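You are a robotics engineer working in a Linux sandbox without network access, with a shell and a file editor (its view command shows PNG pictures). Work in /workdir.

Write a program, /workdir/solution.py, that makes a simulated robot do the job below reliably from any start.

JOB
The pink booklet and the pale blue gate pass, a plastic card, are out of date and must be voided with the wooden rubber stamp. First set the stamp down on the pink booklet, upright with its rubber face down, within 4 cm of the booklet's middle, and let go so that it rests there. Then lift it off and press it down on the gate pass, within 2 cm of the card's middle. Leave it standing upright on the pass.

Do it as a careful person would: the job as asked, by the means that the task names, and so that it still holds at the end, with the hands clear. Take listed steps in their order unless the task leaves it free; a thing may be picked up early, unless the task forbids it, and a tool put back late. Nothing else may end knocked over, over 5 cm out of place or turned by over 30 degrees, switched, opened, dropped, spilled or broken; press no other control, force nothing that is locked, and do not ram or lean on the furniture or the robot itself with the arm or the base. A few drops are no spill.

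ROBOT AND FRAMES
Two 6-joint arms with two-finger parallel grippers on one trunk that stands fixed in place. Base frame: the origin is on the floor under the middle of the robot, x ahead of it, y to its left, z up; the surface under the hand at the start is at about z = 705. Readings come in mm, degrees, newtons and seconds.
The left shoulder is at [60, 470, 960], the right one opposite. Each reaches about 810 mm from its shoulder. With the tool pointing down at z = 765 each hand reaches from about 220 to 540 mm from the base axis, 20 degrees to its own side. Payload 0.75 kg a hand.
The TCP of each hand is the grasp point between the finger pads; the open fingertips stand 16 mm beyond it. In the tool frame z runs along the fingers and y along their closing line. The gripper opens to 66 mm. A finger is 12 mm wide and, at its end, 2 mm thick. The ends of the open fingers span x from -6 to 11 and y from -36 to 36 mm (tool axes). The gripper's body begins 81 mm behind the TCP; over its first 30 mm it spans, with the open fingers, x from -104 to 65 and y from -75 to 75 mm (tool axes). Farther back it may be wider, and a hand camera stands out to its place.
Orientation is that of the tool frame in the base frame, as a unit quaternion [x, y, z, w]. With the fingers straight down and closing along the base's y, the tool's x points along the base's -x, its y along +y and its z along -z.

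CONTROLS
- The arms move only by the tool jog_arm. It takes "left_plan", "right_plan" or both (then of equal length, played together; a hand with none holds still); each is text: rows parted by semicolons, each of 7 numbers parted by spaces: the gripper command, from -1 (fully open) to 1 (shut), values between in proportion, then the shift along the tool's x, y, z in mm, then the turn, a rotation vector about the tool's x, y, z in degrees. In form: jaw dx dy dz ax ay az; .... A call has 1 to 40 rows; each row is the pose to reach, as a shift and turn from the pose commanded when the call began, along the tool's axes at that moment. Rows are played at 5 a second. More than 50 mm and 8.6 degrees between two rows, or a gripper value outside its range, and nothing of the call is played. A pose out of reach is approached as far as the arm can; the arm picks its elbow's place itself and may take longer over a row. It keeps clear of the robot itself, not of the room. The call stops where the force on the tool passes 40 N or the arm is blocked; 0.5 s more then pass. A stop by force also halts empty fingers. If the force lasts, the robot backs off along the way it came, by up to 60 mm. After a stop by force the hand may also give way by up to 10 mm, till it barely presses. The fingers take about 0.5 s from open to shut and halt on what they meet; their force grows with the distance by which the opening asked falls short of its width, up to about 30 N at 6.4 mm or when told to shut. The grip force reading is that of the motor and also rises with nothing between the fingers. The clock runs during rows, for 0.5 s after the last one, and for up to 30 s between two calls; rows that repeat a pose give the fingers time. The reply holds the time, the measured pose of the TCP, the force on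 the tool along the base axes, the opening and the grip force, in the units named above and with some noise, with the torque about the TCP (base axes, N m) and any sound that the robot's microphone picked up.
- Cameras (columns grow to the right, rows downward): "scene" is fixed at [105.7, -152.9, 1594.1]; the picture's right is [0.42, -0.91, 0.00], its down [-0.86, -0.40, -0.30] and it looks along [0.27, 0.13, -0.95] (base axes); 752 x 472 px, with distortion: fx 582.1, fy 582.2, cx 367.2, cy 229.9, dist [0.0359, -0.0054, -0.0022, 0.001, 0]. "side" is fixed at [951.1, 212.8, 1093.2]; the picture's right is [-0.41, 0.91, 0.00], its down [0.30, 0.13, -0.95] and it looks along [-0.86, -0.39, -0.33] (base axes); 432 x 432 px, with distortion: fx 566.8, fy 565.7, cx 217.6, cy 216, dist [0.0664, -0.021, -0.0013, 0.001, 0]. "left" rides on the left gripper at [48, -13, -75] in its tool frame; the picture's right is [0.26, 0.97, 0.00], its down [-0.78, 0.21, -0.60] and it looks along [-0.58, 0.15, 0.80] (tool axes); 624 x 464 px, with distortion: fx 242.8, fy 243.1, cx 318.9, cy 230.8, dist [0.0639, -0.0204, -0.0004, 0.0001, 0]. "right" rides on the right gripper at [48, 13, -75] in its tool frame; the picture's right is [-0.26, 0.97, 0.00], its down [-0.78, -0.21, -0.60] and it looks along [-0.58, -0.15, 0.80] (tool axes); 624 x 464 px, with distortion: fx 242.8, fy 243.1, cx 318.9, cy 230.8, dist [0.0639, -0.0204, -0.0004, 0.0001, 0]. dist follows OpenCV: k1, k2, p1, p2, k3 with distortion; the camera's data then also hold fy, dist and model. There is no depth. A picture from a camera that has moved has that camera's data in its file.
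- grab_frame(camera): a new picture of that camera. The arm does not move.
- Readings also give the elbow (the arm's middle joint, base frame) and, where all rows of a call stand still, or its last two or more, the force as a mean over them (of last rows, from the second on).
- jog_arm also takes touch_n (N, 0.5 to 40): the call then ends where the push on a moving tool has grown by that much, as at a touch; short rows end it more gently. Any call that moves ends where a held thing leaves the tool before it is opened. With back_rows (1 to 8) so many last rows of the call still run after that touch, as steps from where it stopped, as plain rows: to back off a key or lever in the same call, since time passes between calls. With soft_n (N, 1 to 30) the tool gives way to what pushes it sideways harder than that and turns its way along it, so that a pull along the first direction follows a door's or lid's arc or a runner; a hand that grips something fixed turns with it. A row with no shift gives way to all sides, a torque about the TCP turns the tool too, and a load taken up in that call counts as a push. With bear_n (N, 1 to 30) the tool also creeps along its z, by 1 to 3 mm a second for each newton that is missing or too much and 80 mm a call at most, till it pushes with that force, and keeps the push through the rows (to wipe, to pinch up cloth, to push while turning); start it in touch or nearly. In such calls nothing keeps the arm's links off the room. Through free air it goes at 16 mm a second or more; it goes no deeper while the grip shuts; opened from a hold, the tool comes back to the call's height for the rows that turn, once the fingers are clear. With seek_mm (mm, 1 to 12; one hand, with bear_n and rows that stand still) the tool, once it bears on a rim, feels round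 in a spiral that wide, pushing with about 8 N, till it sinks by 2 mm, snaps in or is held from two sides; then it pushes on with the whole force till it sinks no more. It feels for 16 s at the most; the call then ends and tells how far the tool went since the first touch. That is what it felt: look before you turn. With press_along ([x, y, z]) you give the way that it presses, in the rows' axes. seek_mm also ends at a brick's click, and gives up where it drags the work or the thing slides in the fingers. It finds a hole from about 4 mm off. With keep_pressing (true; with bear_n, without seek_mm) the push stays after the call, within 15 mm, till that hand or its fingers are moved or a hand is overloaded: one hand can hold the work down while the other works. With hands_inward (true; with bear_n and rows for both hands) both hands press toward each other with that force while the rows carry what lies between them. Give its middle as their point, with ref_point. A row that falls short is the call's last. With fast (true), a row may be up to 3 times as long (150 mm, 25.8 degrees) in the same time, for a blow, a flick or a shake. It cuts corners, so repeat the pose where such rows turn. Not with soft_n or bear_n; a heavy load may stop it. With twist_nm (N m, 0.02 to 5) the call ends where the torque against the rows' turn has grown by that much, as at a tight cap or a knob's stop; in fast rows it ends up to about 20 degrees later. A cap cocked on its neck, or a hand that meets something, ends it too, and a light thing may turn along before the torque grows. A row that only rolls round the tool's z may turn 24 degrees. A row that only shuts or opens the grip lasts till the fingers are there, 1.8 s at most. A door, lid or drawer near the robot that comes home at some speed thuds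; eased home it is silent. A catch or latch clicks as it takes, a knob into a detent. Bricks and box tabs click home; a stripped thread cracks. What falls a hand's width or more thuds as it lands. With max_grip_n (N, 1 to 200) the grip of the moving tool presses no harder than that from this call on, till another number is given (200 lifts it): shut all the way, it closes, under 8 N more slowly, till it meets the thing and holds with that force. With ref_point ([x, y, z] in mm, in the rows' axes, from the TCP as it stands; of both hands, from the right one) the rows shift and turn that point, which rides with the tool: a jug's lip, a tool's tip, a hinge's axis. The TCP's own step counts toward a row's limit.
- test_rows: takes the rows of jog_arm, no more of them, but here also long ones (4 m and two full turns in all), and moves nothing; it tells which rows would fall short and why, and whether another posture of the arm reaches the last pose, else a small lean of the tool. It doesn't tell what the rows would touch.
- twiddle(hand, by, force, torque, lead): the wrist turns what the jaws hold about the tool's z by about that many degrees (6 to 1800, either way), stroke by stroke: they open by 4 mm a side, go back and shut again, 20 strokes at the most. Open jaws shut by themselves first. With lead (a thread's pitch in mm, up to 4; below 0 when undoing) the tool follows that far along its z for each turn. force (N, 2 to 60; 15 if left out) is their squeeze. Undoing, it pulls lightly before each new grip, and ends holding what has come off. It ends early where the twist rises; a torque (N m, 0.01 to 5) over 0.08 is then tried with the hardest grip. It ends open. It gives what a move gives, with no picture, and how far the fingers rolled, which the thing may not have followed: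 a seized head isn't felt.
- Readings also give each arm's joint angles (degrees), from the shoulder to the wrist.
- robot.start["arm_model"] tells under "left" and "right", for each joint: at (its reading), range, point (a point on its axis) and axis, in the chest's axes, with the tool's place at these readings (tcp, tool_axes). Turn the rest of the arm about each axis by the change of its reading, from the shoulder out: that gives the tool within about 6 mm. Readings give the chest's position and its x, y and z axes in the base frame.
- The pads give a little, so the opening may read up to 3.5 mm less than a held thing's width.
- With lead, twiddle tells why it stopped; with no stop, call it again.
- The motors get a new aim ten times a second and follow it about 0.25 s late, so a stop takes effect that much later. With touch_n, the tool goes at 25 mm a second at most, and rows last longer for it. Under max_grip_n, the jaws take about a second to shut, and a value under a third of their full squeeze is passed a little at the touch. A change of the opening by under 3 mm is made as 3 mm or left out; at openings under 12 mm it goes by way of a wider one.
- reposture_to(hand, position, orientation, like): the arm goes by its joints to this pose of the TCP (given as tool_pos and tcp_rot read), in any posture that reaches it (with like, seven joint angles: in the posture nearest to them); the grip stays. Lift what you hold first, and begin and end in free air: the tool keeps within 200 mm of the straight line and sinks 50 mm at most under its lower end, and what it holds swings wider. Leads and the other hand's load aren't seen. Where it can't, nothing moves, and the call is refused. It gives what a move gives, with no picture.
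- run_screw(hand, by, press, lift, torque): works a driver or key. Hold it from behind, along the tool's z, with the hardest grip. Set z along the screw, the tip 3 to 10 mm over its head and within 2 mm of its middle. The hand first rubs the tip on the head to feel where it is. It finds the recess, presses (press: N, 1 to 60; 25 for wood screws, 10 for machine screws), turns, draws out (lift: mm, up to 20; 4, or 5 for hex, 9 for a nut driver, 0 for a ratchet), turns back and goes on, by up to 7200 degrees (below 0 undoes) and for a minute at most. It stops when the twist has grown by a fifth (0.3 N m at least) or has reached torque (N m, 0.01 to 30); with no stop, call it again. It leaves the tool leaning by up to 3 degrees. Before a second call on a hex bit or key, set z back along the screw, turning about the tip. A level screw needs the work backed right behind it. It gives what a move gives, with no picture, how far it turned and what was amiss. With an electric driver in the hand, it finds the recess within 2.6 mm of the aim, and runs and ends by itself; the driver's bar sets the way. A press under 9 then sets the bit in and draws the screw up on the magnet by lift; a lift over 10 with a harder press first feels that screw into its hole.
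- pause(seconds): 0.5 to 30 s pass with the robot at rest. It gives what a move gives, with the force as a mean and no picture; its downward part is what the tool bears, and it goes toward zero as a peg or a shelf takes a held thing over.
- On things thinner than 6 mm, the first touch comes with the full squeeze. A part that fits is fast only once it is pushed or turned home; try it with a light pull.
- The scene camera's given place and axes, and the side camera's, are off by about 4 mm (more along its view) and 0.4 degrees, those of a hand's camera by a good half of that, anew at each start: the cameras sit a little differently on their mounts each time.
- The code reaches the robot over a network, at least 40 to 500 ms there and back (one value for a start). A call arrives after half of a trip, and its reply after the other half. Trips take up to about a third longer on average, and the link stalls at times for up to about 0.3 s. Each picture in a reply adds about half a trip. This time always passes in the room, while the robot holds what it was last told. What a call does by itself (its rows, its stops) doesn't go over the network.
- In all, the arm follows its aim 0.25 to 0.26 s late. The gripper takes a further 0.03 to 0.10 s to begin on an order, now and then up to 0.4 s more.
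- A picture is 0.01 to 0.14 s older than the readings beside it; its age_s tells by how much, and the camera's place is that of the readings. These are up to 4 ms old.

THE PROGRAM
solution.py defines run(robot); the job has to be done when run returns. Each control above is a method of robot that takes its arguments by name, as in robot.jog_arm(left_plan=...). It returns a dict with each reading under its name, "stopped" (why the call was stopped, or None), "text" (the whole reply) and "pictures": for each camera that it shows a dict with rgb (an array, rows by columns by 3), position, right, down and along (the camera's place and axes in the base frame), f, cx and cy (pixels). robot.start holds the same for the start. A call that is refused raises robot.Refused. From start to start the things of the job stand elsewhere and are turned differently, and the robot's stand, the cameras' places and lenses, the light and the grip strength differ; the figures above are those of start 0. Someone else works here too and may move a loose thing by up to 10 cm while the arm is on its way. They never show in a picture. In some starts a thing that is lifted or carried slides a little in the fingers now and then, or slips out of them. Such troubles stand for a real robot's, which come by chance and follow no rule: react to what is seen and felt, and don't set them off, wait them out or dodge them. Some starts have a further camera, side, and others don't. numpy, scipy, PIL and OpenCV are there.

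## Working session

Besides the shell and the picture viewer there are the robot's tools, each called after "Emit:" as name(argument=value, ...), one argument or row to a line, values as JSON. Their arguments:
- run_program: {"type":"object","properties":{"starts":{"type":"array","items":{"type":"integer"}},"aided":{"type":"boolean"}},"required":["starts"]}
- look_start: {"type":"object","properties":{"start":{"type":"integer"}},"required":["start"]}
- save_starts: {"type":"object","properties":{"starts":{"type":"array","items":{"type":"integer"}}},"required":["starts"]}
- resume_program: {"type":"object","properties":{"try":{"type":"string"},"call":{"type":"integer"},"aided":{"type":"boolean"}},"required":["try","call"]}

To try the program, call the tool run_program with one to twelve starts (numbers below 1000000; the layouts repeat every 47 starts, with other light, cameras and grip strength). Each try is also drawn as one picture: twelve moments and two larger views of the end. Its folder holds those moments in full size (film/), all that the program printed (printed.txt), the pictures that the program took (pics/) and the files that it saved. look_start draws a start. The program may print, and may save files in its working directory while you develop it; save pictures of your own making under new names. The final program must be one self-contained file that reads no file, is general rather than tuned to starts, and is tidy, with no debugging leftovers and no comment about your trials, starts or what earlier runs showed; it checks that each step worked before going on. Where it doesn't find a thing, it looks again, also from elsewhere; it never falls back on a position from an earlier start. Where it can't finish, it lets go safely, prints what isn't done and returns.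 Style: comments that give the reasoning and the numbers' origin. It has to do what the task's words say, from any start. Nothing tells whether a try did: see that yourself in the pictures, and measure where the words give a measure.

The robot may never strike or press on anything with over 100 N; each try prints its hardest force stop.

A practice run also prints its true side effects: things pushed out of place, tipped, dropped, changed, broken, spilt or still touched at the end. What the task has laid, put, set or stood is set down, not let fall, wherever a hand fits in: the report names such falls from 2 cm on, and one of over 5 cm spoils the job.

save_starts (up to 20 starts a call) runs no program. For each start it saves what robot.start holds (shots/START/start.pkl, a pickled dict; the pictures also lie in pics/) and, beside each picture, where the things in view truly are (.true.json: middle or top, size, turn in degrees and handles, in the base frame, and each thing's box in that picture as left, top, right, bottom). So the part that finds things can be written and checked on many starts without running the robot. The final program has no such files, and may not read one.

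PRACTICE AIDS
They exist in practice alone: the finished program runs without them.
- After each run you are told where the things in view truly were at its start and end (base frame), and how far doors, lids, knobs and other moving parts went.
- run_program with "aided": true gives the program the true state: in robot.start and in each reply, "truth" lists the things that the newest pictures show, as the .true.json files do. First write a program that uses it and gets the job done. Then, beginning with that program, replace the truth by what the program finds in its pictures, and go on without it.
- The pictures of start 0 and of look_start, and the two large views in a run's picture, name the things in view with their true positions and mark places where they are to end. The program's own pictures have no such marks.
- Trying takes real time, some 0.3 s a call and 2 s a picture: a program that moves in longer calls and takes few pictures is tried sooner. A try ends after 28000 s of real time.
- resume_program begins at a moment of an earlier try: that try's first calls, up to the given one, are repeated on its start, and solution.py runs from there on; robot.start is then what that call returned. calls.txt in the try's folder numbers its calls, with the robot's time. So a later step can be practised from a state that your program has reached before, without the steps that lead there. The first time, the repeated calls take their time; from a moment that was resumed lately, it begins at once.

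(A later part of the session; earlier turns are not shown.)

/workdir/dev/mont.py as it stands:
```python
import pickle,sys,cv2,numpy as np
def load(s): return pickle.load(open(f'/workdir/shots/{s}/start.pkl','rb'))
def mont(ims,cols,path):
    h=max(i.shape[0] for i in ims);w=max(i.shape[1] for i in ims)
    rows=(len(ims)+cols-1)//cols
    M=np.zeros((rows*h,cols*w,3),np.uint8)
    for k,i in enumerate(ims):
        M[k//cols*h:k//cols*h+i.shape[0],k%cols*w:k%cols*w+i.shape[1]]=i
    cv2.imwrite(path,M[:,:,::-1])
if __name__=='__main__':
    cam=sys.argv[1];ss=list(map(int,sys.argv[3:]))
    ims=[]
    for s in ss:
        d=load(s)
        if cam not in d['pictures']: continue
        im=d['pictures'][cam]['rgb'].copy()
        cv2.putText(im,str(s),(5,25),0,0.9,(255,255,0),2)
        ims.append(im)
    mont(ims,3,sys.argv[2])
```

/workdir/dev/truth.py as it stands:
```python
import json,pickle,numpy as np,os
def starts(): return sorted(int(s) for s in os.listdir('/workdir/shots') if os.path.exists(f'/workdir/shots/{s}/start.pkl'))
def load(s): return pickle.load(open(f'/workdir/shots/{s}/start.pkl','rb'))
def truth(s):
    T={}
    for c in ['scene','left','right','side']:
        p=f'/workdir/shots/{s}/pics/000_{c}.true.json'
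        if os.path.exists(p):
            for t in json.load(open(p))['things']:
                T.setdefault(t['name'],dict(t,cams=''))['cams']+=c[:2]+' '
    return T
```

```bash
cd /workdir; ls runs/004_start10 runs/004_start10/pics; cat runs/004_start10/calls.txt | cut -c1-150; cd dev; python3 - <<'E'
import pickle,cv2
from mont import mont
L=pickle.load(open('/workdir/runs/004_start10/log.pkl','rb'))
print([(t,c) for t,c,o in L]); print(L[1][2].keys())
ims=[L[i][2]['pictures'][L[i][1]]['rgb'] for i in (0,1,2,3,5,8,9,10)]
mont(ims,3,'m1.png')
E
```

```text
runs/004_start10:
calls.txt
film
film.png
log.pkl
pics
printed.txt
solution.py

runs/004_start10/pics:
000_left.json
000_left.png
000_right.json
000_right.png
000_scene.json
000_scene.png
000_side.json
000_side.png
004_scene.json
004_scene.png
005_right.json
005_right.png
007_right.json
007_right.png
009_right.json
009_right.png
012_right.json
012_right.png
014_right.json
014_right.png
016_right.json
016_right.png
018_right.json
018_right.png
020_right.json
020_right.png
021_scene.json
021_scene.png
022_side.json
022_side.png
1 5.4 s jog_arm
2 8.0 s jog_arm
3 8.1 s grab_frame
4 8.2 s grab_frame
5 10.5 s jog_arm
6 10.6 s grab_frame
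7 12.5 s jog_arm
8 12.6 s grab_frame
9 14.0 s jog_arm
10 14.1 s grab_frame
11 14.9 s jog_arm
12 15.0 s grab_frame
13 16.3 s jog_arm
14 16.4 s grab_frame
15 17.6 s jog_arm
16 17.7 s grab_frame
17 18.6 s jog_arm
18 18.7 s grab_frame
19 18.8 s grab_frame
20 19.0 s grab_frame
[('survey', 'scene'), ('survey', 'right'), ('a', 'right'), ('b', 'right'), ('d40', 'right'), ('d40', 'right'), ('d20', 'right'), ('d0', 'right'), ('d0', 'right'), ('at', 'scene'), ('at', 'side')]
dict_keys(['stopped', 'text', 'taken', 'truth', 'pictures'])
```

View /workdir/dev/m1.png

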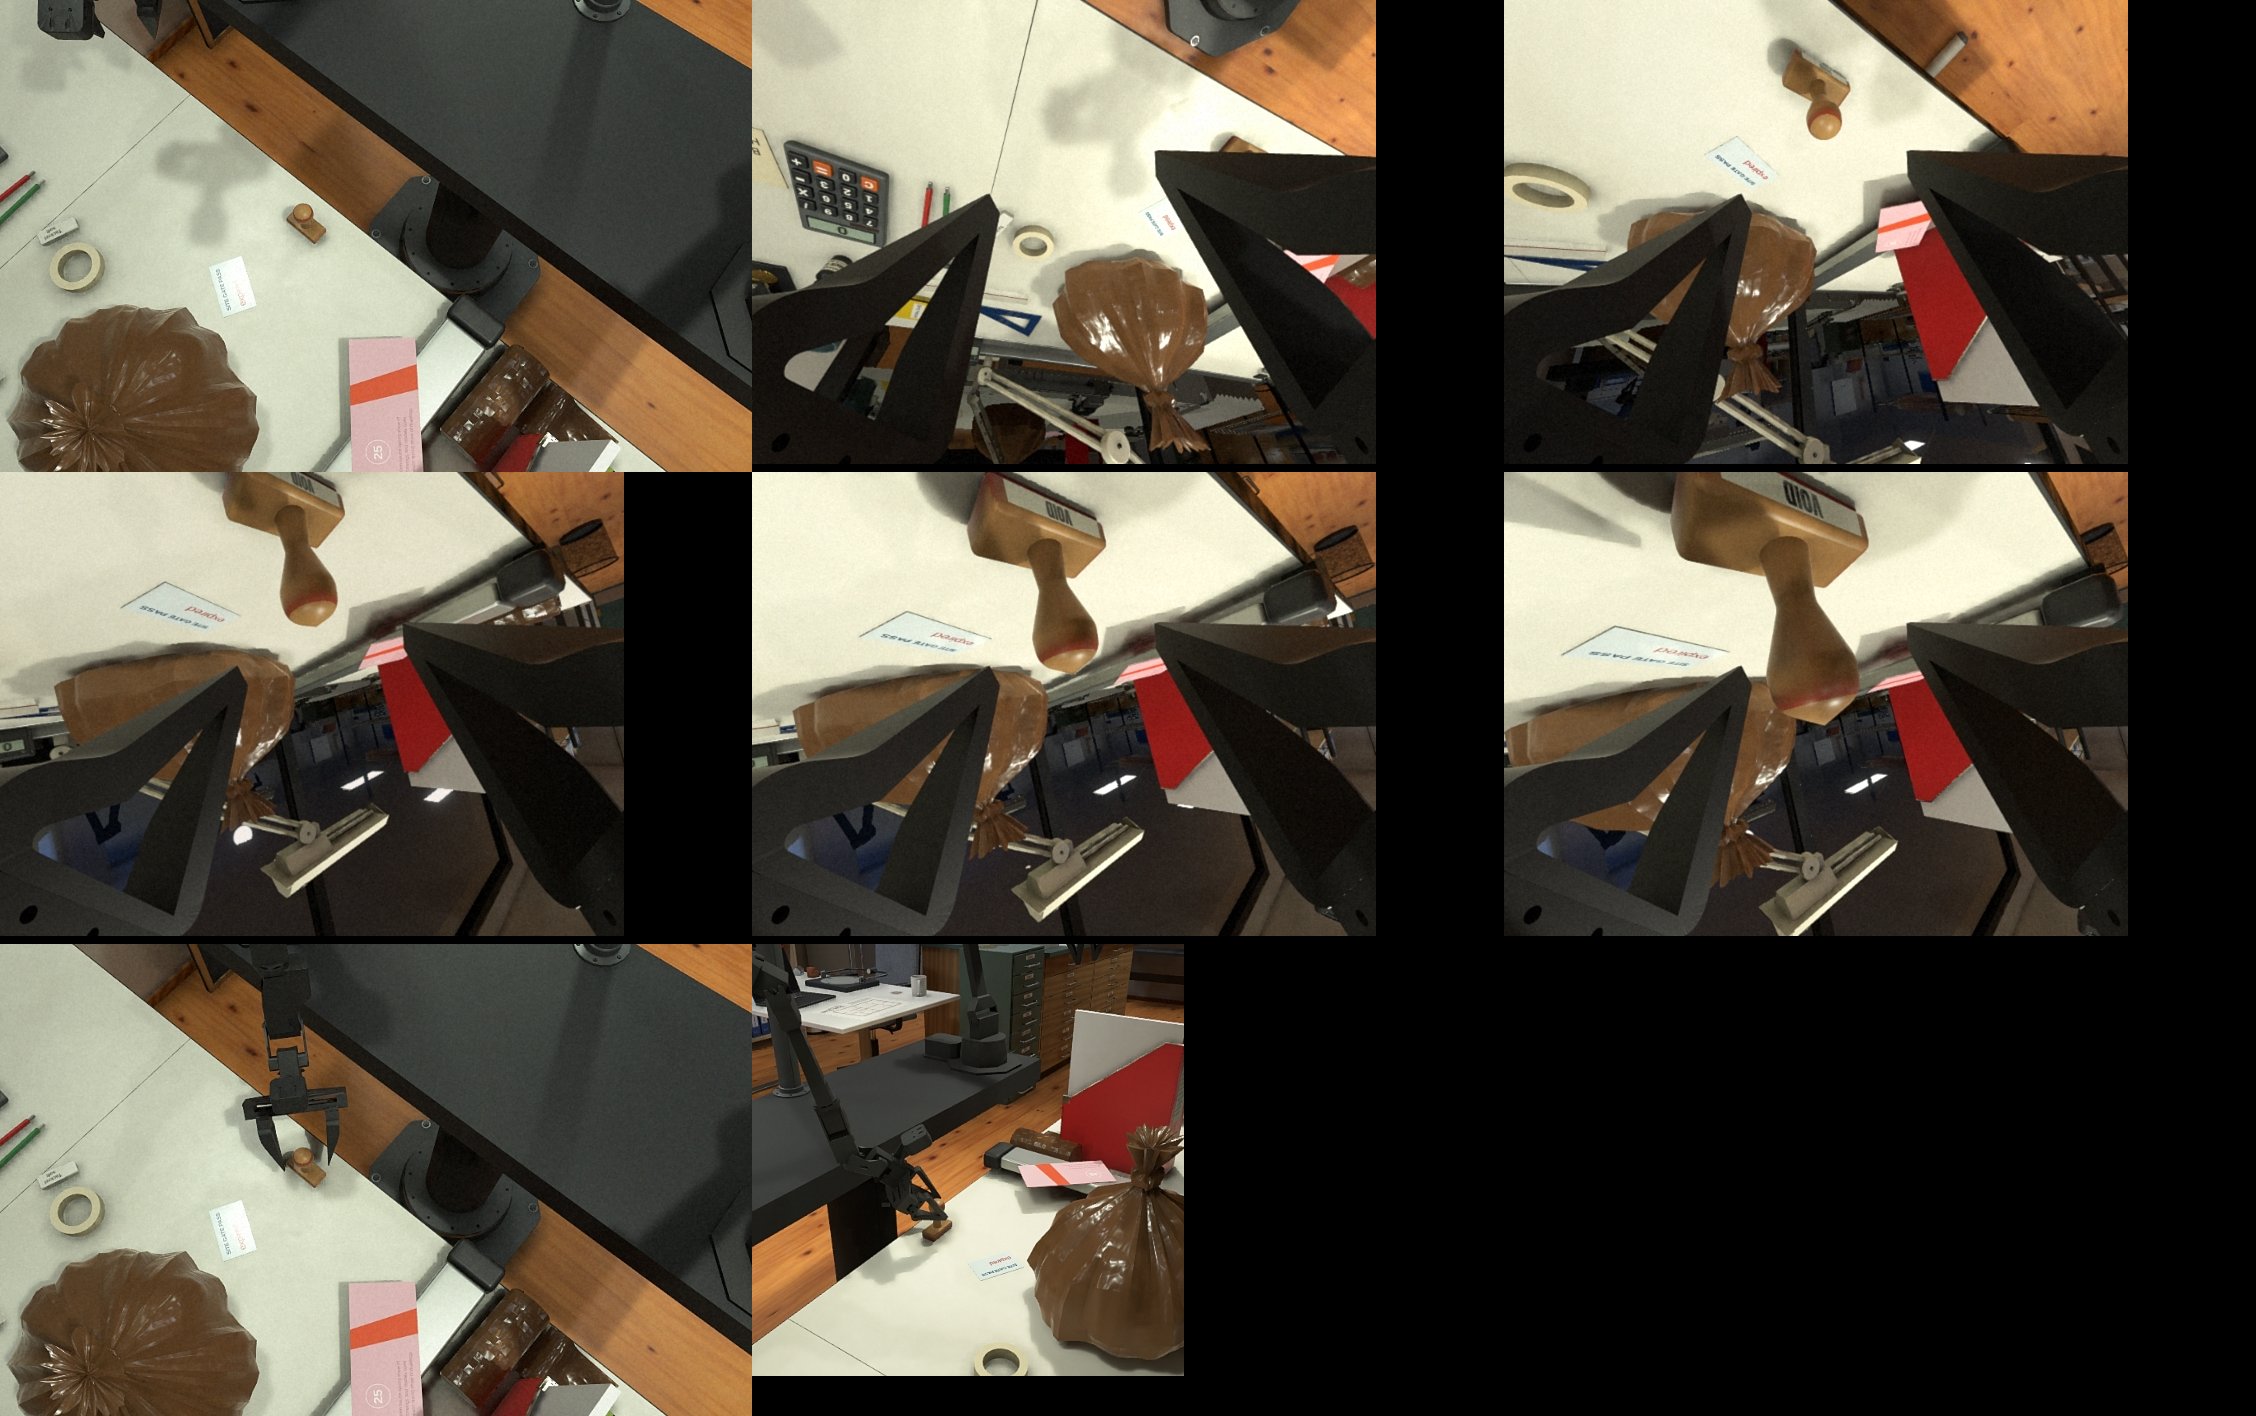

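```bash
cd /workdir/dev; cat > camfit.py <<'E'
import numpy as np,cv2,pickle,itertools
from scipy.spatial.transform import Rotation as Rot
from scipy.optimize import least_squares
def proj(pic,P,R=None,c=None):
    R=np.array([pic['right'],pic['down'],pic['along']]) if R is None else R
    c=np.array(pic['position']) if c is None else c
    q=(np.asarray(P,float)-c)@R.T
    x,y=q[...,0]/q[...,2],q[...,1]/q[...,2]
    k1,k2,p1,p2,_=pic['dist'];r2=x*x+y*y;k=1+k1*r2+k2*r2*r2
    return np.stack([pic['f']*(x*k+2*p1*x*y+p2*(r2+2*x*x))+pic['cx'],pic['fy']*(y*k+p1*(r2+2*y*y)+2*p2*x*y)+pic['cy']],-1)
def corners(t):
    R=Rot.from_euler('z',t['yaw'],degrees=True).as_matrix()
    return np.array(list(itertools.product([-.5,.5],repeat=3)))*t['size']@R.T+t['centre']
def truecam(pic,things,verbose=False):
    R0=np.array([pic['right'],pic['down'],pic['along']]);c0=np.array(pic['position'])
    h,w=pic['rgb'].shape[:2]
    ts=[t for t in things if 'size' in t and 'box' in t and t['tilt']==0 and ((corners(t)-c0)@R0[2]).min()>30 and min(t['box'][:2])>-40 and t['box'][2]<w+40 and t['box'][3]<h+40]
    def pose(x): return R0@Rot.from_rotvec(x[:3],degrees=True).as_matrix().T,c0+x[3:]
    def res(x):
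        R,c=pose(x);r=[]
        for t in ts:
            u=proj(pic,corners(t),R,c);r+=list(np.r_[u.min(0),u.max(0)]-t['box'])
        return np.r_[r,x/100]
    s=least_squares(res,np.zeros(6),loss='soft_l1')
    if verbose: print([t['name'][:8] for t in ts],s.fun[:-6].round(1))
    return s.x,*pose(s.x),len(ts),np.abs(s.fun[:-6]).mean() if ts else 0
E
python3 - <<'E'
from camfit import *
from truth import *
np.set_printoptions(suppress=True,linewidth=200)
L=pickle.load(open('/workdir/runs/004_start10/log.pkl','rb'))
for t,c,o in L:
    x,R,p,n,e=truecam(o['pictures'][c],o['truth'],t=='a');print(t,c,x.round(1),n,round(e,2))
print(L[2][2]['truth'][0])
for s in range(12):
    d=load(s)
    for c in ['scene','right']:
        x,R,p,n,e=truecam(d['pictures'][c],json.load(open(f'/workdir/shots/{s}/pics/000_{c}.true.json'))['things']);print(s,c,x.round(1),n,round(e,2),end='  | ')
    print()
E
```

```text
survey scene [0. 0. 0. 0. 0. 0.] 0 0
survey right [0. 0. 0. 0. 0. 0.] 0 0
[] []
a right [0. 0. 0. 0. 0. 0.] 0 0
b right [0. 0. 0. 0. 0. 0.] 0 0
d40 right [0. 0. 0. 0. 0. 0.] 0 0
d40 right [0. 0. 0. 0. 0. 0.] 0 0
d20 right [0. 0. 0. 0. 0. 0.] 0 0
d0 right [0. 0. 0. 0. 0. 0.] 0 0
d0 right [0. 0. 0. 0. 0. 0.] 0 0
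at scene [0. 0. 0. 0. 0. 0.] 0 0
at side [0. 0. 0. 0. 0. 0.] 0 0
{'name': 'rubber stamp', 'centre': [350.0, -141.0, 744.0], 'size': [62.0, 32.0, 78.0], 'yaw': -90.0, 'tilt': 0, 'foot_top_z': [705.0, 783.0], 'handles': [[350.0, -141.0, 766.0]]}
0 scene [ -1.1  25.6   1.  419.3  17.9 175. ] 11 22.82  | 0 right [ 10.8  -2.9  -0.8 -29.9 -58.7  19.5] 4 8.26  | 
1 scene [  0.1   5.4 -10.5  39.9   7.3 101.3] 12 28.3  | 1 right [  12.5  -12.3    6.3  -62.9 -114.3  -63.6] 3 3.76  | 
2 scene [-0.4  0.9 -0.4 15.4 20.2 60.4] 7 25.06  | 2 right [ 3.   0.7  1.7 -0.2  0.1  0.4] 5 26.62  | 
3 scene [-12.   10.7   2.5 166.1 164.8 238.5] 7 23.15  | 3 right [ -2.4  -2.6  -3.  -22.6  16.4  -2.4] 5 17.35  | 
4 scene [  0.9   5.8   1.6  60.5 -21.  162.8] 13 34.95  | 4 right [  9.3 -10.2  -6.7 -79.8 -33.4 -54.6] 3 3.93  | 
5 scene [-18.1  -0.8   0.2 -31.  378.2  -3.6] 12 13.74  | 5 right [ 17.6 -17.3  -2.4 -92.1 -79.4 -53.1] 5 10.23  | 
6 scene [ -3.3  17.   -0.9 259.6  26.2  95.2] 12 25.6  | 6 right [  9.9  -9.2  -1.1 -53.7 -54.  -11.3] 4 11.13  | 
7 scene [-13.4   5.6  -6.2  89.6 186.2  84.9] 12 33.08  | 7 right [-0.6 -0.1  0.4 -8.2 15.7  2. ] 4 11.82  | 
8 scene [-14.4   3.3  -0.9  48.2 229.9  77.1] 6 10.61  | 8 right [-0.9 -1.   8.9 -1.8 -8.9 40.2] 4 10.15  | 
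9 scene [   5.1   -2.4    0.2  -54.7 -101.7   94.2] 8 36.12  | 9 right [ 2.1  9.3  1.7 42.  -5.  24.6] 6 7.18  | 
10 scene [   9.2    2.9   -8.7   96.4 -179.8  128.2] 8 47.2  | 10 right [10.4 -1.8  7.9 -0.7  0.2  1.1] 5 59.31  | 
11 scene [ -8.6  21.5   1.5 311.8 129.1  76.6] 14 15.34  | 11 right [  13.8  -23.6   15.  -128.5 -142.4  -84.7] 3 11.59  | 
```

```bash
cd /workdir/dev; python3 - <<'E'
from camfit import *
from mont import mont
L=pickle.load(open('/workdir/runs/004_start10/log.pkl','rb'))
# virtual level camera looking at the stamp
def view(pic,target,f=900,n=560):
    c=np.array(pic['position']);a=target-c;d=np.linalg.norm(a);a/=d
    r=np.cross(a,[0,0,1]);r/=np.linalg.norm(r);dn=np.cross(a,r)
    u,v=np.meshgrid(np.arange(n)-n/2,np.arange(n)-n/2)
    P=target+(u[...,None]*r+v[...,None]*dn)/5
    m=proj(pic,P).astype(np.float32)
    return cv2.remap(pic['rgb'],m[...,0],m[...,1],cv2.INTER_CUBIC)
ims=[view(L[i][2]['pictures'][L[i][1]],np.array([350,-141,744.])) for i in (2,5,8)]
mont(ims,3,'m1.png')
E
```

```text
(no output)
```

View /workdir/dev/m1.png

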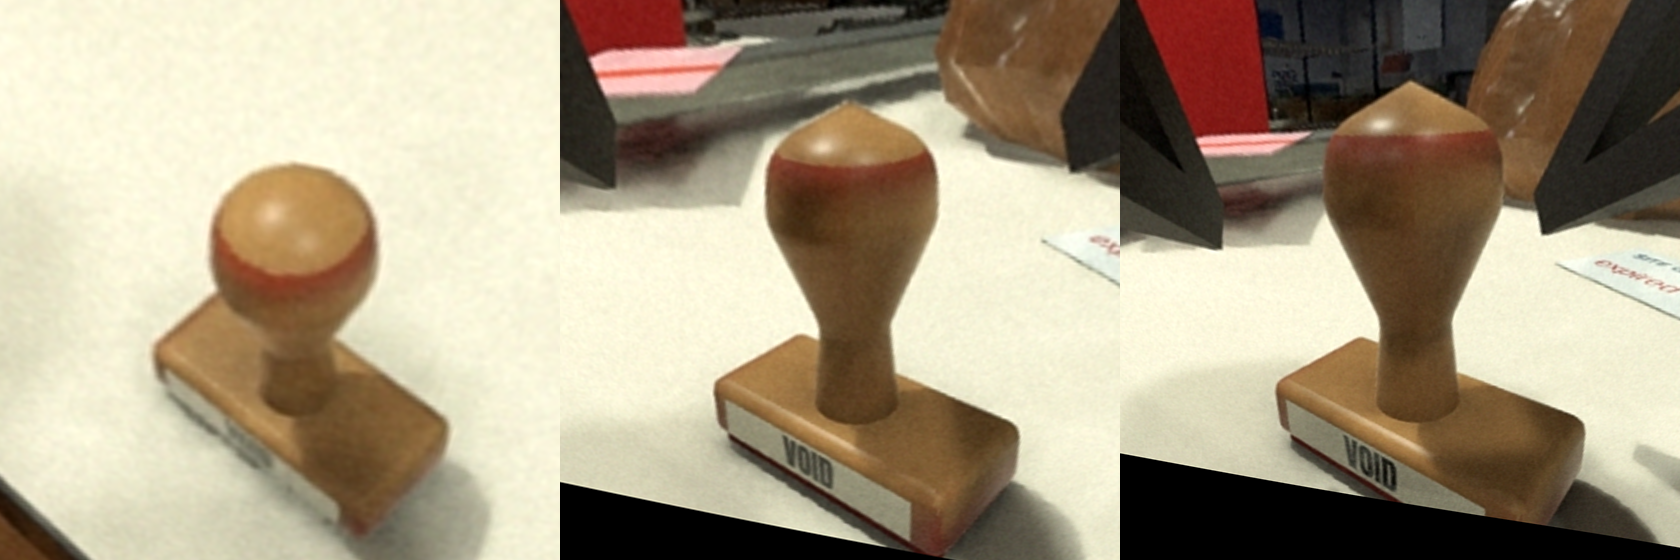

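```bash
cd /workdir; cat > solution.py <<'E'
import numpy as np, pickle, cv2
from scipy.spatial.transform import Rotation as Rot
SH={'left':np.array([60.,470,960]),'right':np.array([60.,-470,960])}
UP=np.array([0,0,1.])
def head(az): a=np.radians(az);return np.array([np.cos(a),np.sin(a),0])
def attitude(az,tilt):
    t=np.radians(tilt); h=head(az)
    z=h*np.sin(t)-UP*np.cos(t); y=np.cross(UP,h)
    return np.column_stack([np.cross(y,z),y,z])
def azim(hand,p):
    d=p-SH[hand]; return np.degrees(np.arctan2(d[1],d[0]))
def pol(h,az,r,z): return np.r_[(SH[h]+r*head(az))[:2],z]
LOG=[];TXT=[]
def say(*a): TXT.append(' '.join(map(str,a)))
class Arm:
    def __init__(s,robot,hand):
        s.r=robot;s.h=hand;s.jaw=-1;s.read(robot.start)
    def read(s,o):
        s.o=o;s.p=np.array(o[s.h+'_tool_pos']);s.R=Rot.from_quat(o[s.h+'_tcp_rot']).as_matrix()
    def rows(s,way,step=30,turn=6):
        p0,R0=s.p,s.R;out=[]
        for p,R in way:
            rv=Rot.from_matrix(R0.T@R).as_rotvec()
            n=max(1,int(np.ceil(max(np.linalg.norm(p-p0)/step,np.degrees(np.linalg.norm(rv))/turn))))
            for k in range(1,n+1):
                q=p0+(p-p0)*k/n;Q=R0@Rot.from_rotvec(rv*k/n).as_matrix()
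                out.append([s.jaw,*(s.R.T@(q-s.p)),*Rot.from_matrix(s.R.T@Q).as_rotvec(degrees=True)])
            p0,R0=p,R
        return '; '.join(' '.join(f'{v:.2f}' for v in r) for r in out)
    def go(s,way,step=30,turn=6,tag='',**kw):
        o=s.r.jog_arm(**{s.h+'_plan':s.rows(way,step,turn)},**kw)
        cp,cR=way[-1];s.read(o)
        say(tag,'t',o['clock'],'p',s.p.round(1),'err',(s.p-cp).round(1),'rot',Rot.from_matrix(s.R@cR.T).as_rotvec(degrees=True).round(1),'F',o[s.h+'_ft_force'],'gap',o[s.h+'_finger_gap'],o[s.h+'_grasp_force'],o['stopped'],[l for l in o['text'].split('\n') if not l.startswith(('left','right','chest','clock'))])
        return o
    def to(s,p,R,step=30,tag='',tol=2.5):
        s.go([(p,R)],step,tag=tag)
        for k in range(2):
            if np.linalg.norm(s.p-p)<tol: break
            s.go([(p,R)],step,tag=tag+'+')
    def stay(s,n,tag,**kw): return s.go([(s.p,s.R)]*n,tag=tag,**kw)
def run(robot):
    try: job(robot)
    finally:
        pickle.dump(LOG,open('log.pkl','wb'));open('trace.txt','w').write('\n'.join(TXT))
def job(robot):
    T={t['name']:t for t in robot.start['truth']}
    L,R=Arm(robot,'left'),Arm(robot,'right')
    def snap(cam,tag):
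        o=robot.grab_frame(camera=cam);o=dict(o);o['reading']={k:v for k,v in R.o.items() if k not in('truth','pictures')}
        T.update({t['name']:t for t in o['truth']});o['T']=dict(T)
        p=o['pictures'][cam];p=dict(p);p['rgb']=cv2.imencode('.png',p['rgb'])[1];o['pictures']={cam:p}
        LOG.append((tag,cam,o))
        say('   SNAP',tag,cam,[(t['name'][:6],t['centre'],t['yaw'],t['tilt']) for t in o['truth'] if t['name'] in('rubber stamp','pink booklet','expired gate pass')])
    az=azim('left',L.p);r=np.linalg.norm((L.p-SH['left'])[:2])
    L.go([(pol('left',az,r,1140),attitude(az,30)),(pol('left',az,380,1150),attitude(az,20)),(pol('left',-5,300,1150),attitude(-5,10))],step=40,turn=8)
    R.go([(pol('right',10,300,980),attitude(10,15))],step=40,turn=8)
    snap('scene','survey')
    def bk(): return np.array(T['pink booklet']['centre'])+[0,16,1]
    d=np.linalg.norm((bk()-SH['right'])[:2]);tilt=max(35,np.degrees(np.arcsin(np.clip((d-580)/200,0,.87))))
    def att(p): return attitude(azim('right',p),tilt)
    def pick(name,first):
        for k in range(3):
            st=np.array(T['rubber stamp']['handles'][0])+[0,0,1];A=att(st)
            if first:
                R.go([(st-60*head(azim('right',st))+UP*120,attitude(azim('right',st),25))]);snap('right',name+'_high')
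            R.to(st-60*A[:,2],A,20,name+'_pre');snap('right',name+'_pre')
            if np.linalg.norm(np.array(T['rubber stamp']['handles'][0])-st)<6: break
        R.to(st-25*A[:,2],A,10,name+'_near');snap('right',name+'_near')
        R.to(st,A,8,name+'_at',1.5);snap('right',name+'_at')
        R.jaw=1;R.stay(4,name+'_shut');snap('right',name+'_shut')
    def place(name,goal,f):
        R.to(R.p+UP*30,R.R,10,name+'_lift',5);snap('right',name+'_lift')
        R.go([(np.r_[R.p[:2],860],R.R)],15)
        g=goal();A=att(g);h=head(azim('right',g))
        R.go([(np.r_[(g-60*h)[:2],860],A)],20,tag='carry');snap('right',name+'_far');snap('scene',name+'_far')
        g=goal();A=att(g)
        R.to(g+UP*(62+15),A,15,name+'_hover');snap('right',name+'_hover');snap('scene',name+'_hover')
        R.stay(12,name+'_bear',bear_n=f,press_along=list(R.R.T@-UP));snap('right',name+'_down')
        R.stay(3,name+'_rest')
        R.jaw=-1;R.stay(4,name+'_open');snap('right',name+'_open')
        R.go([(R.p-60*R.R[:,2],R.R)],12,tag='back');snap('right',name+'_back');snap('scene',name+'_back')
    pick('p1',True);place('bk',bk,3)
    pick('p2',False);place('cd',lambda:np.array(T['expired gate pass']['centre']),10)
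    R.go([(R.p+UP*100,R.R),(pol('right',10,300,980),attitude(10,15))]);snap('scene','end')
E
```

```text
(no output)
```

Emit:
run_program(
  starts=[10,3],
  aided=true,
)

```text
start 10: the program ran to its end; ended at 69 s after 71 calls; force stops 2, the hardest at 40 N; side effects: stamp tipped; pink leaflet was pushed out of place; stamp was not pressed home; picture: runs/005_start10/film.png
truly, at the start (base frame, mm): rubber stamp middle [350.0, -141.0, 744.0], turned -90.0 degrees; pink booklet middle [488.0, 134.0, 756.0], turned -138.0 degrees; expired gate pass middle [497.0, -164.0, 706.0], turned -120.0 degrees; sketch book middle [518.0, 312.0, 883.0], turned -91.0 degrees; bin bag roll middle [382.0, 248.0, 738.0], turned -93.0 degrees; garden catalogue middle [525.0, 326.0, 868.0], turned -91.0 degrees; rural architecture book middle [524.0, 340.0, 860.0], turned -91.0 degrees; stair catalogue middle [526.0, 388.0, 860.0], turned -91.0 degrees; magazine file middle [518.0, 353.0, 862.0], turned -91.0 degrees; bin bag roll tail middle [345.0, 352.0, 710.0], its own corners [[306.0, 417.0, 705.0], [299.0, 297.0, 710.0], [384.0, 292.0, 708.0], [390.0, 412.0, 705.0]], 96% lying open; drafting machine beam middle [688.0, 158.0, 740.0], slid to 0.0 (shut -420.0, open 20.0)
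truly, at the end (base frame, mm): rubber stamp middle [489.0, -46.0, 727.0], turned 91.0 degrees; pink booklet middle [512.0, 51.0, 706.0], turned -170.0 degrees; expired gate pass middle [497.0, -164.0, 706.0], turned -120.0 degrees; sketch book middle [518.0, 312.0, 883.0], turned -91.0 degrees; stair catalogue middle [526.0, 388.0, 860.0], turned -91.0 degrees; garden catalogue middle [525.0, 326.0, 868.0], turned -91.0 degrees; rural architecture book middle [524.0, 340.0, 860.0], turned -91.0 degrees; eraser middle [610.0, -435.0, 711.0], turned -20.0 degrees; drafting tape middle [630.0, -365.0, 714.0], turned -90.0 degrees; magazine file middle [518.0, 353.0, 862.0], turned -91.0 degrees; calculator clear key middle [590.0, -617.0, 722.0], slid to -0.0 (shut 0.0, open 3.0); clutch pencil middle [640.0, -520.0, 710.0], turned 2.0 degrees; clutch pencil middle [640.0, -550.0, 710.0], turned -3.0 degrees; calculator zero key middle [588.0, -643.0, 722.0], slid to -0.0 (shut 0.0, open 3.0); calculator one key middle [616.0, -619.0, 722.0], slid to -0.0 (shut 0.0, open 3.0); calculator equals key middle [586.0, -669.0, 722.0], slid to -0.0 (shut 0.0, open 3.0)
truly, parts that move: drafting machine beam slides from -420 (shut) to 20 (open) mm: 0 at the start, 0 to 0.3 on the way, 0.3 at the end; calculator clear key slides from 0 (shut) to 3 (open) mm: -0 at the start, -0 to -0 on the way, -0 at the end; calculator zero key slides from 0 (shut) to 3 (open) mm: -0 at the start, -0 to -0 on the way, -0 at the end; calculator one key slides from 0 (shut) to 3 (open) mm: -0 at the start, -0 to -0 on the way, -0 at the end; calculator equals key slides from 0 (shut) to 3 (open) mm: -0 at the start, -0 to -0 on the way, -0 at the end; drawing lamp upper arm turns from -5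 (shut) to 35 (open) degrees: -0 at the start, -0 to -0 on the way, -0 at the end

start 3: the program ran to its end; ended at 67 s after 66 calls; force stops 0; side effects: none; picture: runs/005_start3/film.png
truly, at the start (base frame, mm): rubber stamp middle [376.0, -192.0, 744.0], turned -90.0 degrees; pink booklet middle [388.0, 34.0, 756.0], turned -138.0 degrees; expired gate pass middle [309.0, -215.0, 706.0], turned 1.0 degrees; sketch book middle [418.0, 212.0, 883.0], turned -91.0 degrees; drafting tape middle [530.0, -465.0, 714.0], turned -90.0 degrees; filled bin bag middle [615.0, -215.0, 781.0]; bin bag roll middle [282.0, 148.0, 738.0], turned -93.0 degrees; stair catalogue middle [426.0, 288.0, 860.0], turned -91.0 degrees; magazine file middle [418.0, 253.0, 862.0], turned -91.0 degrees; bin bag roll tail middle [245.0, 252.0, 710.0], its own corners [[205.0, 317.0, 705.0], [199.0, 197.0, 710.0], [284.0, 192.0, 708.0], [290.0, 312.0, 705.0]], 96% lying open; clutch pencil middle [540.0, -620.0, 710.0], turned 2.0 degrees; drafting machine beam middle [588.0, 58.0, 740.0], slid to 0.0 (shut -420.0, open 20.0); drawing lamp upper arm middle [733.0, -59.0, 1080.0], turned to -0.0 degrees (shut -5.0, open 35.0)
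truly, at the end (base frame, mm): rubber stamp middle [317.0, -213.0, 745.0], turned -84.0 degrees; pink booklet middle [386.0, 30.0, 756.0], turned -138.0 degrees; expired gate pass middle [309.0, -215.0, 706.0], turned 1.0 degrees; drafting tape middle [530.0, -465.0, 714.0], turned -90.0 degrees; eraser middle [510.0, -535.0, 711.0], turned -20.0 degrees; stair catalogue middle [426.0, 288.0, 860.0], turned -91.0 degrees; sketch book middle [418.0, 212.0, 883.0], turned -91.0 degrees; clutch pencil middle [540.0, -620.0, 710.0], turned 2.0 degrees; filled bin bag middle [615.0, -215.0, 781.0]; magazine file middle [418.0, 253.0, 862.0], turned -91.0 degrees; clutch pencil middle [540.0, -650.0, 710.0], turned -3.0 degrees; folded drafting arm protractor head middle [432.0, 565.0, 766.0], turned to -0.0 degrees (shut -45.0, open 45.0); calculator clear key middle [490.0, -717.0, 722.0], slid to -0.0 (shut 0.0, open 3.0); calculator one key middle [516.0, -719.0, 722.0], slid to -0.0 (shut 0.0, open 3.0); calculator zero key middle [488.0, -743.0, 722.0], slid to -0.0 (shut 0.0, open 3.0); calculator four key middle [542.0, -721.0, 722.0], slid to -0.0 (shut 0.0, open 3.0)
truly, parts that move: drafting machine beam slides from -420 (shut) to 20 (open) mm: 0 at the start, -0.1 to 0 on the way, -0.1 at the end; drawing lamp upper arm turns from -5 (shut) to 35 (open) degrees: -0 at the start, -0 to -0 on the way, -0 at the end; folded drafting arm protractor head turns from -45 (shut) to 45 (open) degrees: -0 at the start, -0 to -0 on the way, -0 at the end; calculator zero key slides from 0 (shut) to 3 (open) mm: -0 at the start, -0 to -0 on the way, -0 at the end; calculator clear key slides from 0 (shut) to 3 (open) mm: -0 at the start, -0 to -0 on the way, -0 at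 the end; calculator one key slides from 0 (shut) to 3 (open) mm: -0 at the start, -0 to -0 on the way, -0 at the end; calculator four key slides from 0 (shut) to 3 (open) mm: -0 at the start, -0 to -0 on the way, -0 at the end
```

```bash
cd /workdir; cut -c1-260 runs/005_start10/trace.txt | sed 's/\.0\b//g' | sed -n 4,62p
```

```text
 t 9 p [ 309.3 -192.4  890.6] err [-1.  -6.4  3.6] rot [-0.5 -1.2 -0.5] F [-7.9, -9.5, 1.4] gap 66 0.1 None []
   SNAP p1_high right [('rubber', [350, -141, 744], -90, 0), ('pink b', [488, 134, 756], -138, 0), ('expire', [497, -164, 706], -120, 0)]
p1_pre t 11.1 p [ 322.1 -171.   802.3] err [6.5 9.  5.4] rot [ 0.5 -0.4  0.4] F [5.6, 3.5, 5.9] gap 66 0 None []
p1_pre+ t 11.9 p [ 315.8 -179.9  796.2] err [ 0.2  0.1 -0.7] rot [ 0.4 -0.4 -0.2] F [7, 4.1, 7] gap 66 0.2 None []
   SNAP p1_pre right [('rubber', [350, -141, 744], -90, 0), ('pink b', [488, 134, 756], -138, 0), ('expire', [497, -164, 706], -120, 0)]
p1_near t 13.4 p [ 330.3 -161.9  778.3] err [-5.4 -4.6 -1.2] rot [-0.3  0.3  0.3] F [-6.7, -5.3, 8.6] gap 66 0.1 None []
p1_near+ t 14.2 p [ 336.1 -157.8  777.9] err [ 0.4 -0.5 -1.6] rot [-0.1  0.1 -0.1] F [-5.2, -7.7, 8.9] gap 66 0.1 None []
   SNAP p1_near right [('rubber', [350, -141, 744], -90, 0), ('pink b', [488, 134, 756], -138, 0), ('expire', [497, -164, 706], -120, 0)]
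p1_at t 15.8 p [ 350.5 -141.3  768.1] err [ 0.5 -0.3  1.1] rot [-0.   0.1 -0.3] F [-5.3, -6.7, 8.3] gap 66 0.1 None []
   SNAP p1_at right [('rubber', [350, -141, 744], -90, 0), ('pink b', [488, 134, 756], -138, 0), ('expire', [497, -164, 706], -120, 0)]
p1_shut t 17.8 p [ 350.  -140.2  767.4] err [-0.5  1.1 -0.7] rot [-0.  -0.1  0.4] F [-4.8, -3.3, 10.1] gap 28 33.1 None []
   SNAP p1_shut right [('rubber', [348, -139, 744], -89, 0), ('pink b', [488, 134, 756], -138, 0), ('expire', [497, -164, 706], -120, 0)]
bk_lift t 19.1 p [ 349.8 -139.9  785.4] err [ -0.2   0.3 -12. ] rot [-0.7  0.9  0.2] F [2.6, 6.5, -15.2] gap 29.6 0.1 None []
bk_lift+ t 20.1 p [ 350.8 -142.3  796.4] err [ 0.8 -2.1 -1. ] rot [-0.6  0.2 -0.4] F [7.3, 6.7, -13.9] gap 23.2 33.1 None []
   SNAP bk_lift right [('rubber', [350, -141, 761], -81, 16), ('pink b', [488, 134, 756], -138, 0), ('expire', [497, -164, 706], -120, 0)]
 t 21.9 p [ 350.4 -141.5  861.9] err [-0.4  0.8  1.9] rot [ 0.4 -0.3  0.2] F [8.2, 8, -13.4] gap 23.2 33.1 None []
carry t 25.3 p [453.6  95.1 870.3] err [-0.3 -5.5 10.3] rot [ 0.5 -0.2 -0.3] F [-12.2, -16.1, 2.5] gap 22 32.7 None []
   SNAP bk_far right [('rubber', [453, 98, 835], -76, 17), ('pink b', [488, 134, 756], -138, 0), ('expire', [497, -164, 706], -120, 0)]
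   SNAP bk_far scene [('rubber', [453, 98, 835], -76, 17), ('pink b', [488, 134, 756], -138, 0), ('expire', [497, -164, 706], -120, 0)]
bk_hover t 27.2 p [487.8 152.3 837.1] err [-0.2  2.3  3.1] rot [ 0.2 -0.4 -0. ] F [-17.9, -27.1, 6.4] gap 22 33.2 None []
bk_hover+ t 28 p [487.5 153.2 837. ] err [-0.5  3.2  3. ] rot [ 0.2 -0.6  0.8] F [3.2, 4.9, 5.5] gap 22 32.7 None []
bk_hover+ t 28.8 p [488.6 152.7 837.1] err [0.6 2.7 3.1] rot [ 0.5 -0.3  0. ] F [16.3, 24.1, 3.7] gap 22 33.4 None []
   SNAP bk_hover right [('rubber', [487, 155, 802], -76, 16), ('pink b', [491, 139, 756], -138, 0), ('expire', [497, -164, 706], -120, 0)]
   SNAP bk_hover scene [('rubber', [487, 155, 802], -76, 16), ('pink b', [491, 139, 756], -138, 0), ('expire', [497, -164, 706], -120, 0)]
bk_bear t 32.1 p [488.9 152.5 837.2] err [ 0.3 -0.2  0.1] rot [ 0.3 -0.2 -0.3] F [1.1, 2.6, 8.3] gap 22 33.1 None []
   SNAP bk_down right [('rubber', [487, 155, 802], -76, 16), ('pink b', [491, 139, 756], -138, 0), ('expire', [497, -164, 706], -120, 0)]
bk_rest t 33.5 p [488.8 152.6 837.1] err [-0.1  0.1 -0.1] rot [0. 0. 0.] F [0.8, 3.1, 7.8] gap 22 33.3 None []
bk_open t 35.5 p [488.8 152.5 836.9] err [ 0.  -0.1 -0.2] rot [ 0.  -0.2  0.1] F [9.2, 13.1, -1.3] gap 66 0 None []
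   SNAP bk_open right [('rubber', [491, 160, 796], -75, 0), ('pink b', [491, 139, 756], -138, 0), ('expire', [497, -164, 706], -120, 0)]
back t 37.3 p [456.  103.7 824.3] err [ -2.8  -5.7 -41.6] rot [-2.8  2.7 -0.1] F [12.2, 22.6, -8.8] gap 66 0.1 None []
   SNAP bk_back right [('rubber', [491, 160, 796], -75, 0), ('pink b', [491, 139, 756], -138, 0), ('expire', [497, -164, 706], -120, 0)]
   SNAP bk_back scene [('rubber', [491, 160, 796], -75, 0), ('pink b', [491, 139, 756], -138, 0), ('expire', [497, -164, 706], -120, 0)]
p2_pre t 38.8 p [461.7 112.7 842.6] err [ 0.1 -4.4 -6.3] rot [-0.7  0.3 -0.2] F [-0.3, -2.7, -8.4] gap 66 0.1 None []
p2_pre+ t 39.7 p [461.  117.3 849.2] err [-0.6  0.2  0.3] rot [ 0.1  0.3 -0.1] F [-1.3, -3.3, -9.1] gap 66 0 None []
   SNAP p2_pre right [('rubber', [491, 160, 796], -75, 0), ('pink b', [491, 139, 756], -138, 0), ('expire', [497, -164, 706], -120, 0)]
p2_near t 41.2 p [480.6 146.5 867.7] err [ 1.8  4.4 36.2] rot [ 2.  -1.6  0.1] F [-16.7, -23.5, 3.4] gap 66 0 None []
p2_near+ t 42.6 p [478.6 143.8 829.1] err [-0.2  1.7 -2.4] rot [ 0.1 -0.1  0. ] F [-16.3, -24, 5.4] gap 66 0.1 None []
p2_near+ t 43.4 p [478.2 143.8 828.3] err [-0.6  1.7 -3.2] rot [-0.  -0.1  0.1] F [7.6, 12, 1.2] gap 66 0.1 None []
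   SNAP p2_near right [('rubber', [491, 160, 796], -75, 0), ('pink b', [491, 139, 756], -138, 0), ('expire', [497, -164, 706], -120, 0)]
p2_at t 44.8 p [489.8 158.9 821.5] err [-1.2 -1.1  2.5] rot [ 0.2 -0.1  0.2] F [-20.7, -29.1, 7.5] gap 66 0 None []
p2_at+ t 45.7 p [491.4 159.1 820.7] err [ 0.4 -0.9  1.7] rot [-0.2  0.1 -0.2] F [-20.6, -29.7, 5.5] gap 66 0 None []
p2_at+ t 46.5 p [491.  159.5 819.7] err [ 0.  -0.5  0.7] rot [-0.   0.2 -0.1] F [-7.8, -10.6, 5.9] gap 66 0 None []
   SNAP p2_at right [('rubber', [491, 160, 796], -75, 0), ('pink b', [491, 139, 756], -138, 0), ('expire', [497, -164, 706], -120, 0)]
p2_shut t 48.5 p [491.5 159.6 820. ] err [0.5 0.1 0.3] rot [ 0.1 -0.3  0. ] F [-11.4, -18, 6.6] gap 29 33.2 None []
   SNAP p2_shut right [('rubber', [489, 161, 796], -74, 1), ('pink b', [491, 140, 756], -138, 0), ('expire', [497, -164, 706], -120, 0)]
cd_lift t 49.8 p [490.3 157.8 820.2] err [ -1.2  -1.8 -29.8] rot [-1.5  1.3  0. ] F [14.2, 22.9, -9] gap 29 33.6 None []
cd_lift+ t 51.1 p [492.4 157.6 842. ] err [ 0.9 -2.  -8. ] rot [-1.   0.4 -0.2] F [8.1, 10.9, 2.2] gap 29 33.8 stopped in row 3 (right hand): the force on the tool passed its limit at 40 N (the readings are from after the stop); the commanded pose is now the
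cd_lift+ t 52 p [492.1 158.5 842.7] err [ 0.6 -1.1 -7.3] rot [-0.3  0.4 -0.3] F [11.6, 15.8, -0.7] gap 28.8 32.8 None ['stops so far: 1, the hardest at 40 N']
   SNAP cd_lift right [('rubber', [490, 160, 818], -74, 1), ('pink b', [489, 138, 756], -138, 0), ('expire', [497, -164, 706], -120, 0)]
 t 53.1 p [489.9 155.9 836.1] err [ -2.2  -2.6 -23.9] rot [-1.2  0.8 -0. ] F [21.4, 30.5, -10.7] gap 28.8 32.2 None ['stops so far: 1, the hardest at 40 N']
carry t 54 p [489.5 151.  845.2] err [ 41.6 349.4 -14.8] rot [-1.   1.  20.1] F [-17.8, -26.2, 3.2] gap 29 33.1 stopped in row 2 (right hand): the force on the tool passed its limit at 40 N (the readings are from after the stop); the commanded pose is now 
   SNAP cd_far right [('rubber', [486, 153, 820], -74, 0), ('pink b', [489, 138, 756], -138, 0), ('expire', [497, -164, 706], -120, 0)]
   SNAP cd_far scene [('rubber', [486, 153, 819], -74, 0), ('pink b', [489, 138, 756], -138, 0), ('expire', [497, -164, 706], -120, 0)]
cd_hover t 55.9 p [488.3  94.4 819.5] err [ -8.7 258.4  36.5] rot [-0.9  2.3 16.9] F [7.1, 21.4, -6] gap 28.8 33.4 None ['stops so far: 2, the hardest at 40 N']
cd_hover+ t 56.7 p [488.2  92.1 819.1] err [ -8.8 256.1  36.1] rot [-0.7  2.3 16.8] F [5.8, 20.1, -7.2] gap 28.8 33 None ['stops so far: 2, the hardest at 40 N']
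cd_hover+ t 57.6 p [488.4  89.2 819.2] err [ -8.6 253.2  36.2] rot [-0.7  2.4 16.8] F [4.2, 15.7, -8] gap 28.8 33.3 None ['stops so far: 2, the hardest at 40 N']
   SNAP cd_hover right [('rubber', [486, 92, 795], -77, 2), ('pink b', [490, 133, 756], -138, 2), ('expire', [497, -164, 706], -120, 0)]
   SNAP cd_hover scene [('rubber', [486, 92, 795], -77, 2), ('pink b', [490, 133, 756], -138, 2), ('expire', [497, -164, 706], -120, 0)]
cd_bear t 59.1 p [489.8  87.9 819.3] err [ 1.4 -1.3  0.1] rot [-0.2 -0.3 -0.1] F [-1.9, -7.3, 3.9] gap 28.8 33.1 None ['stops so far: 2, the hardest at 40 N']
```

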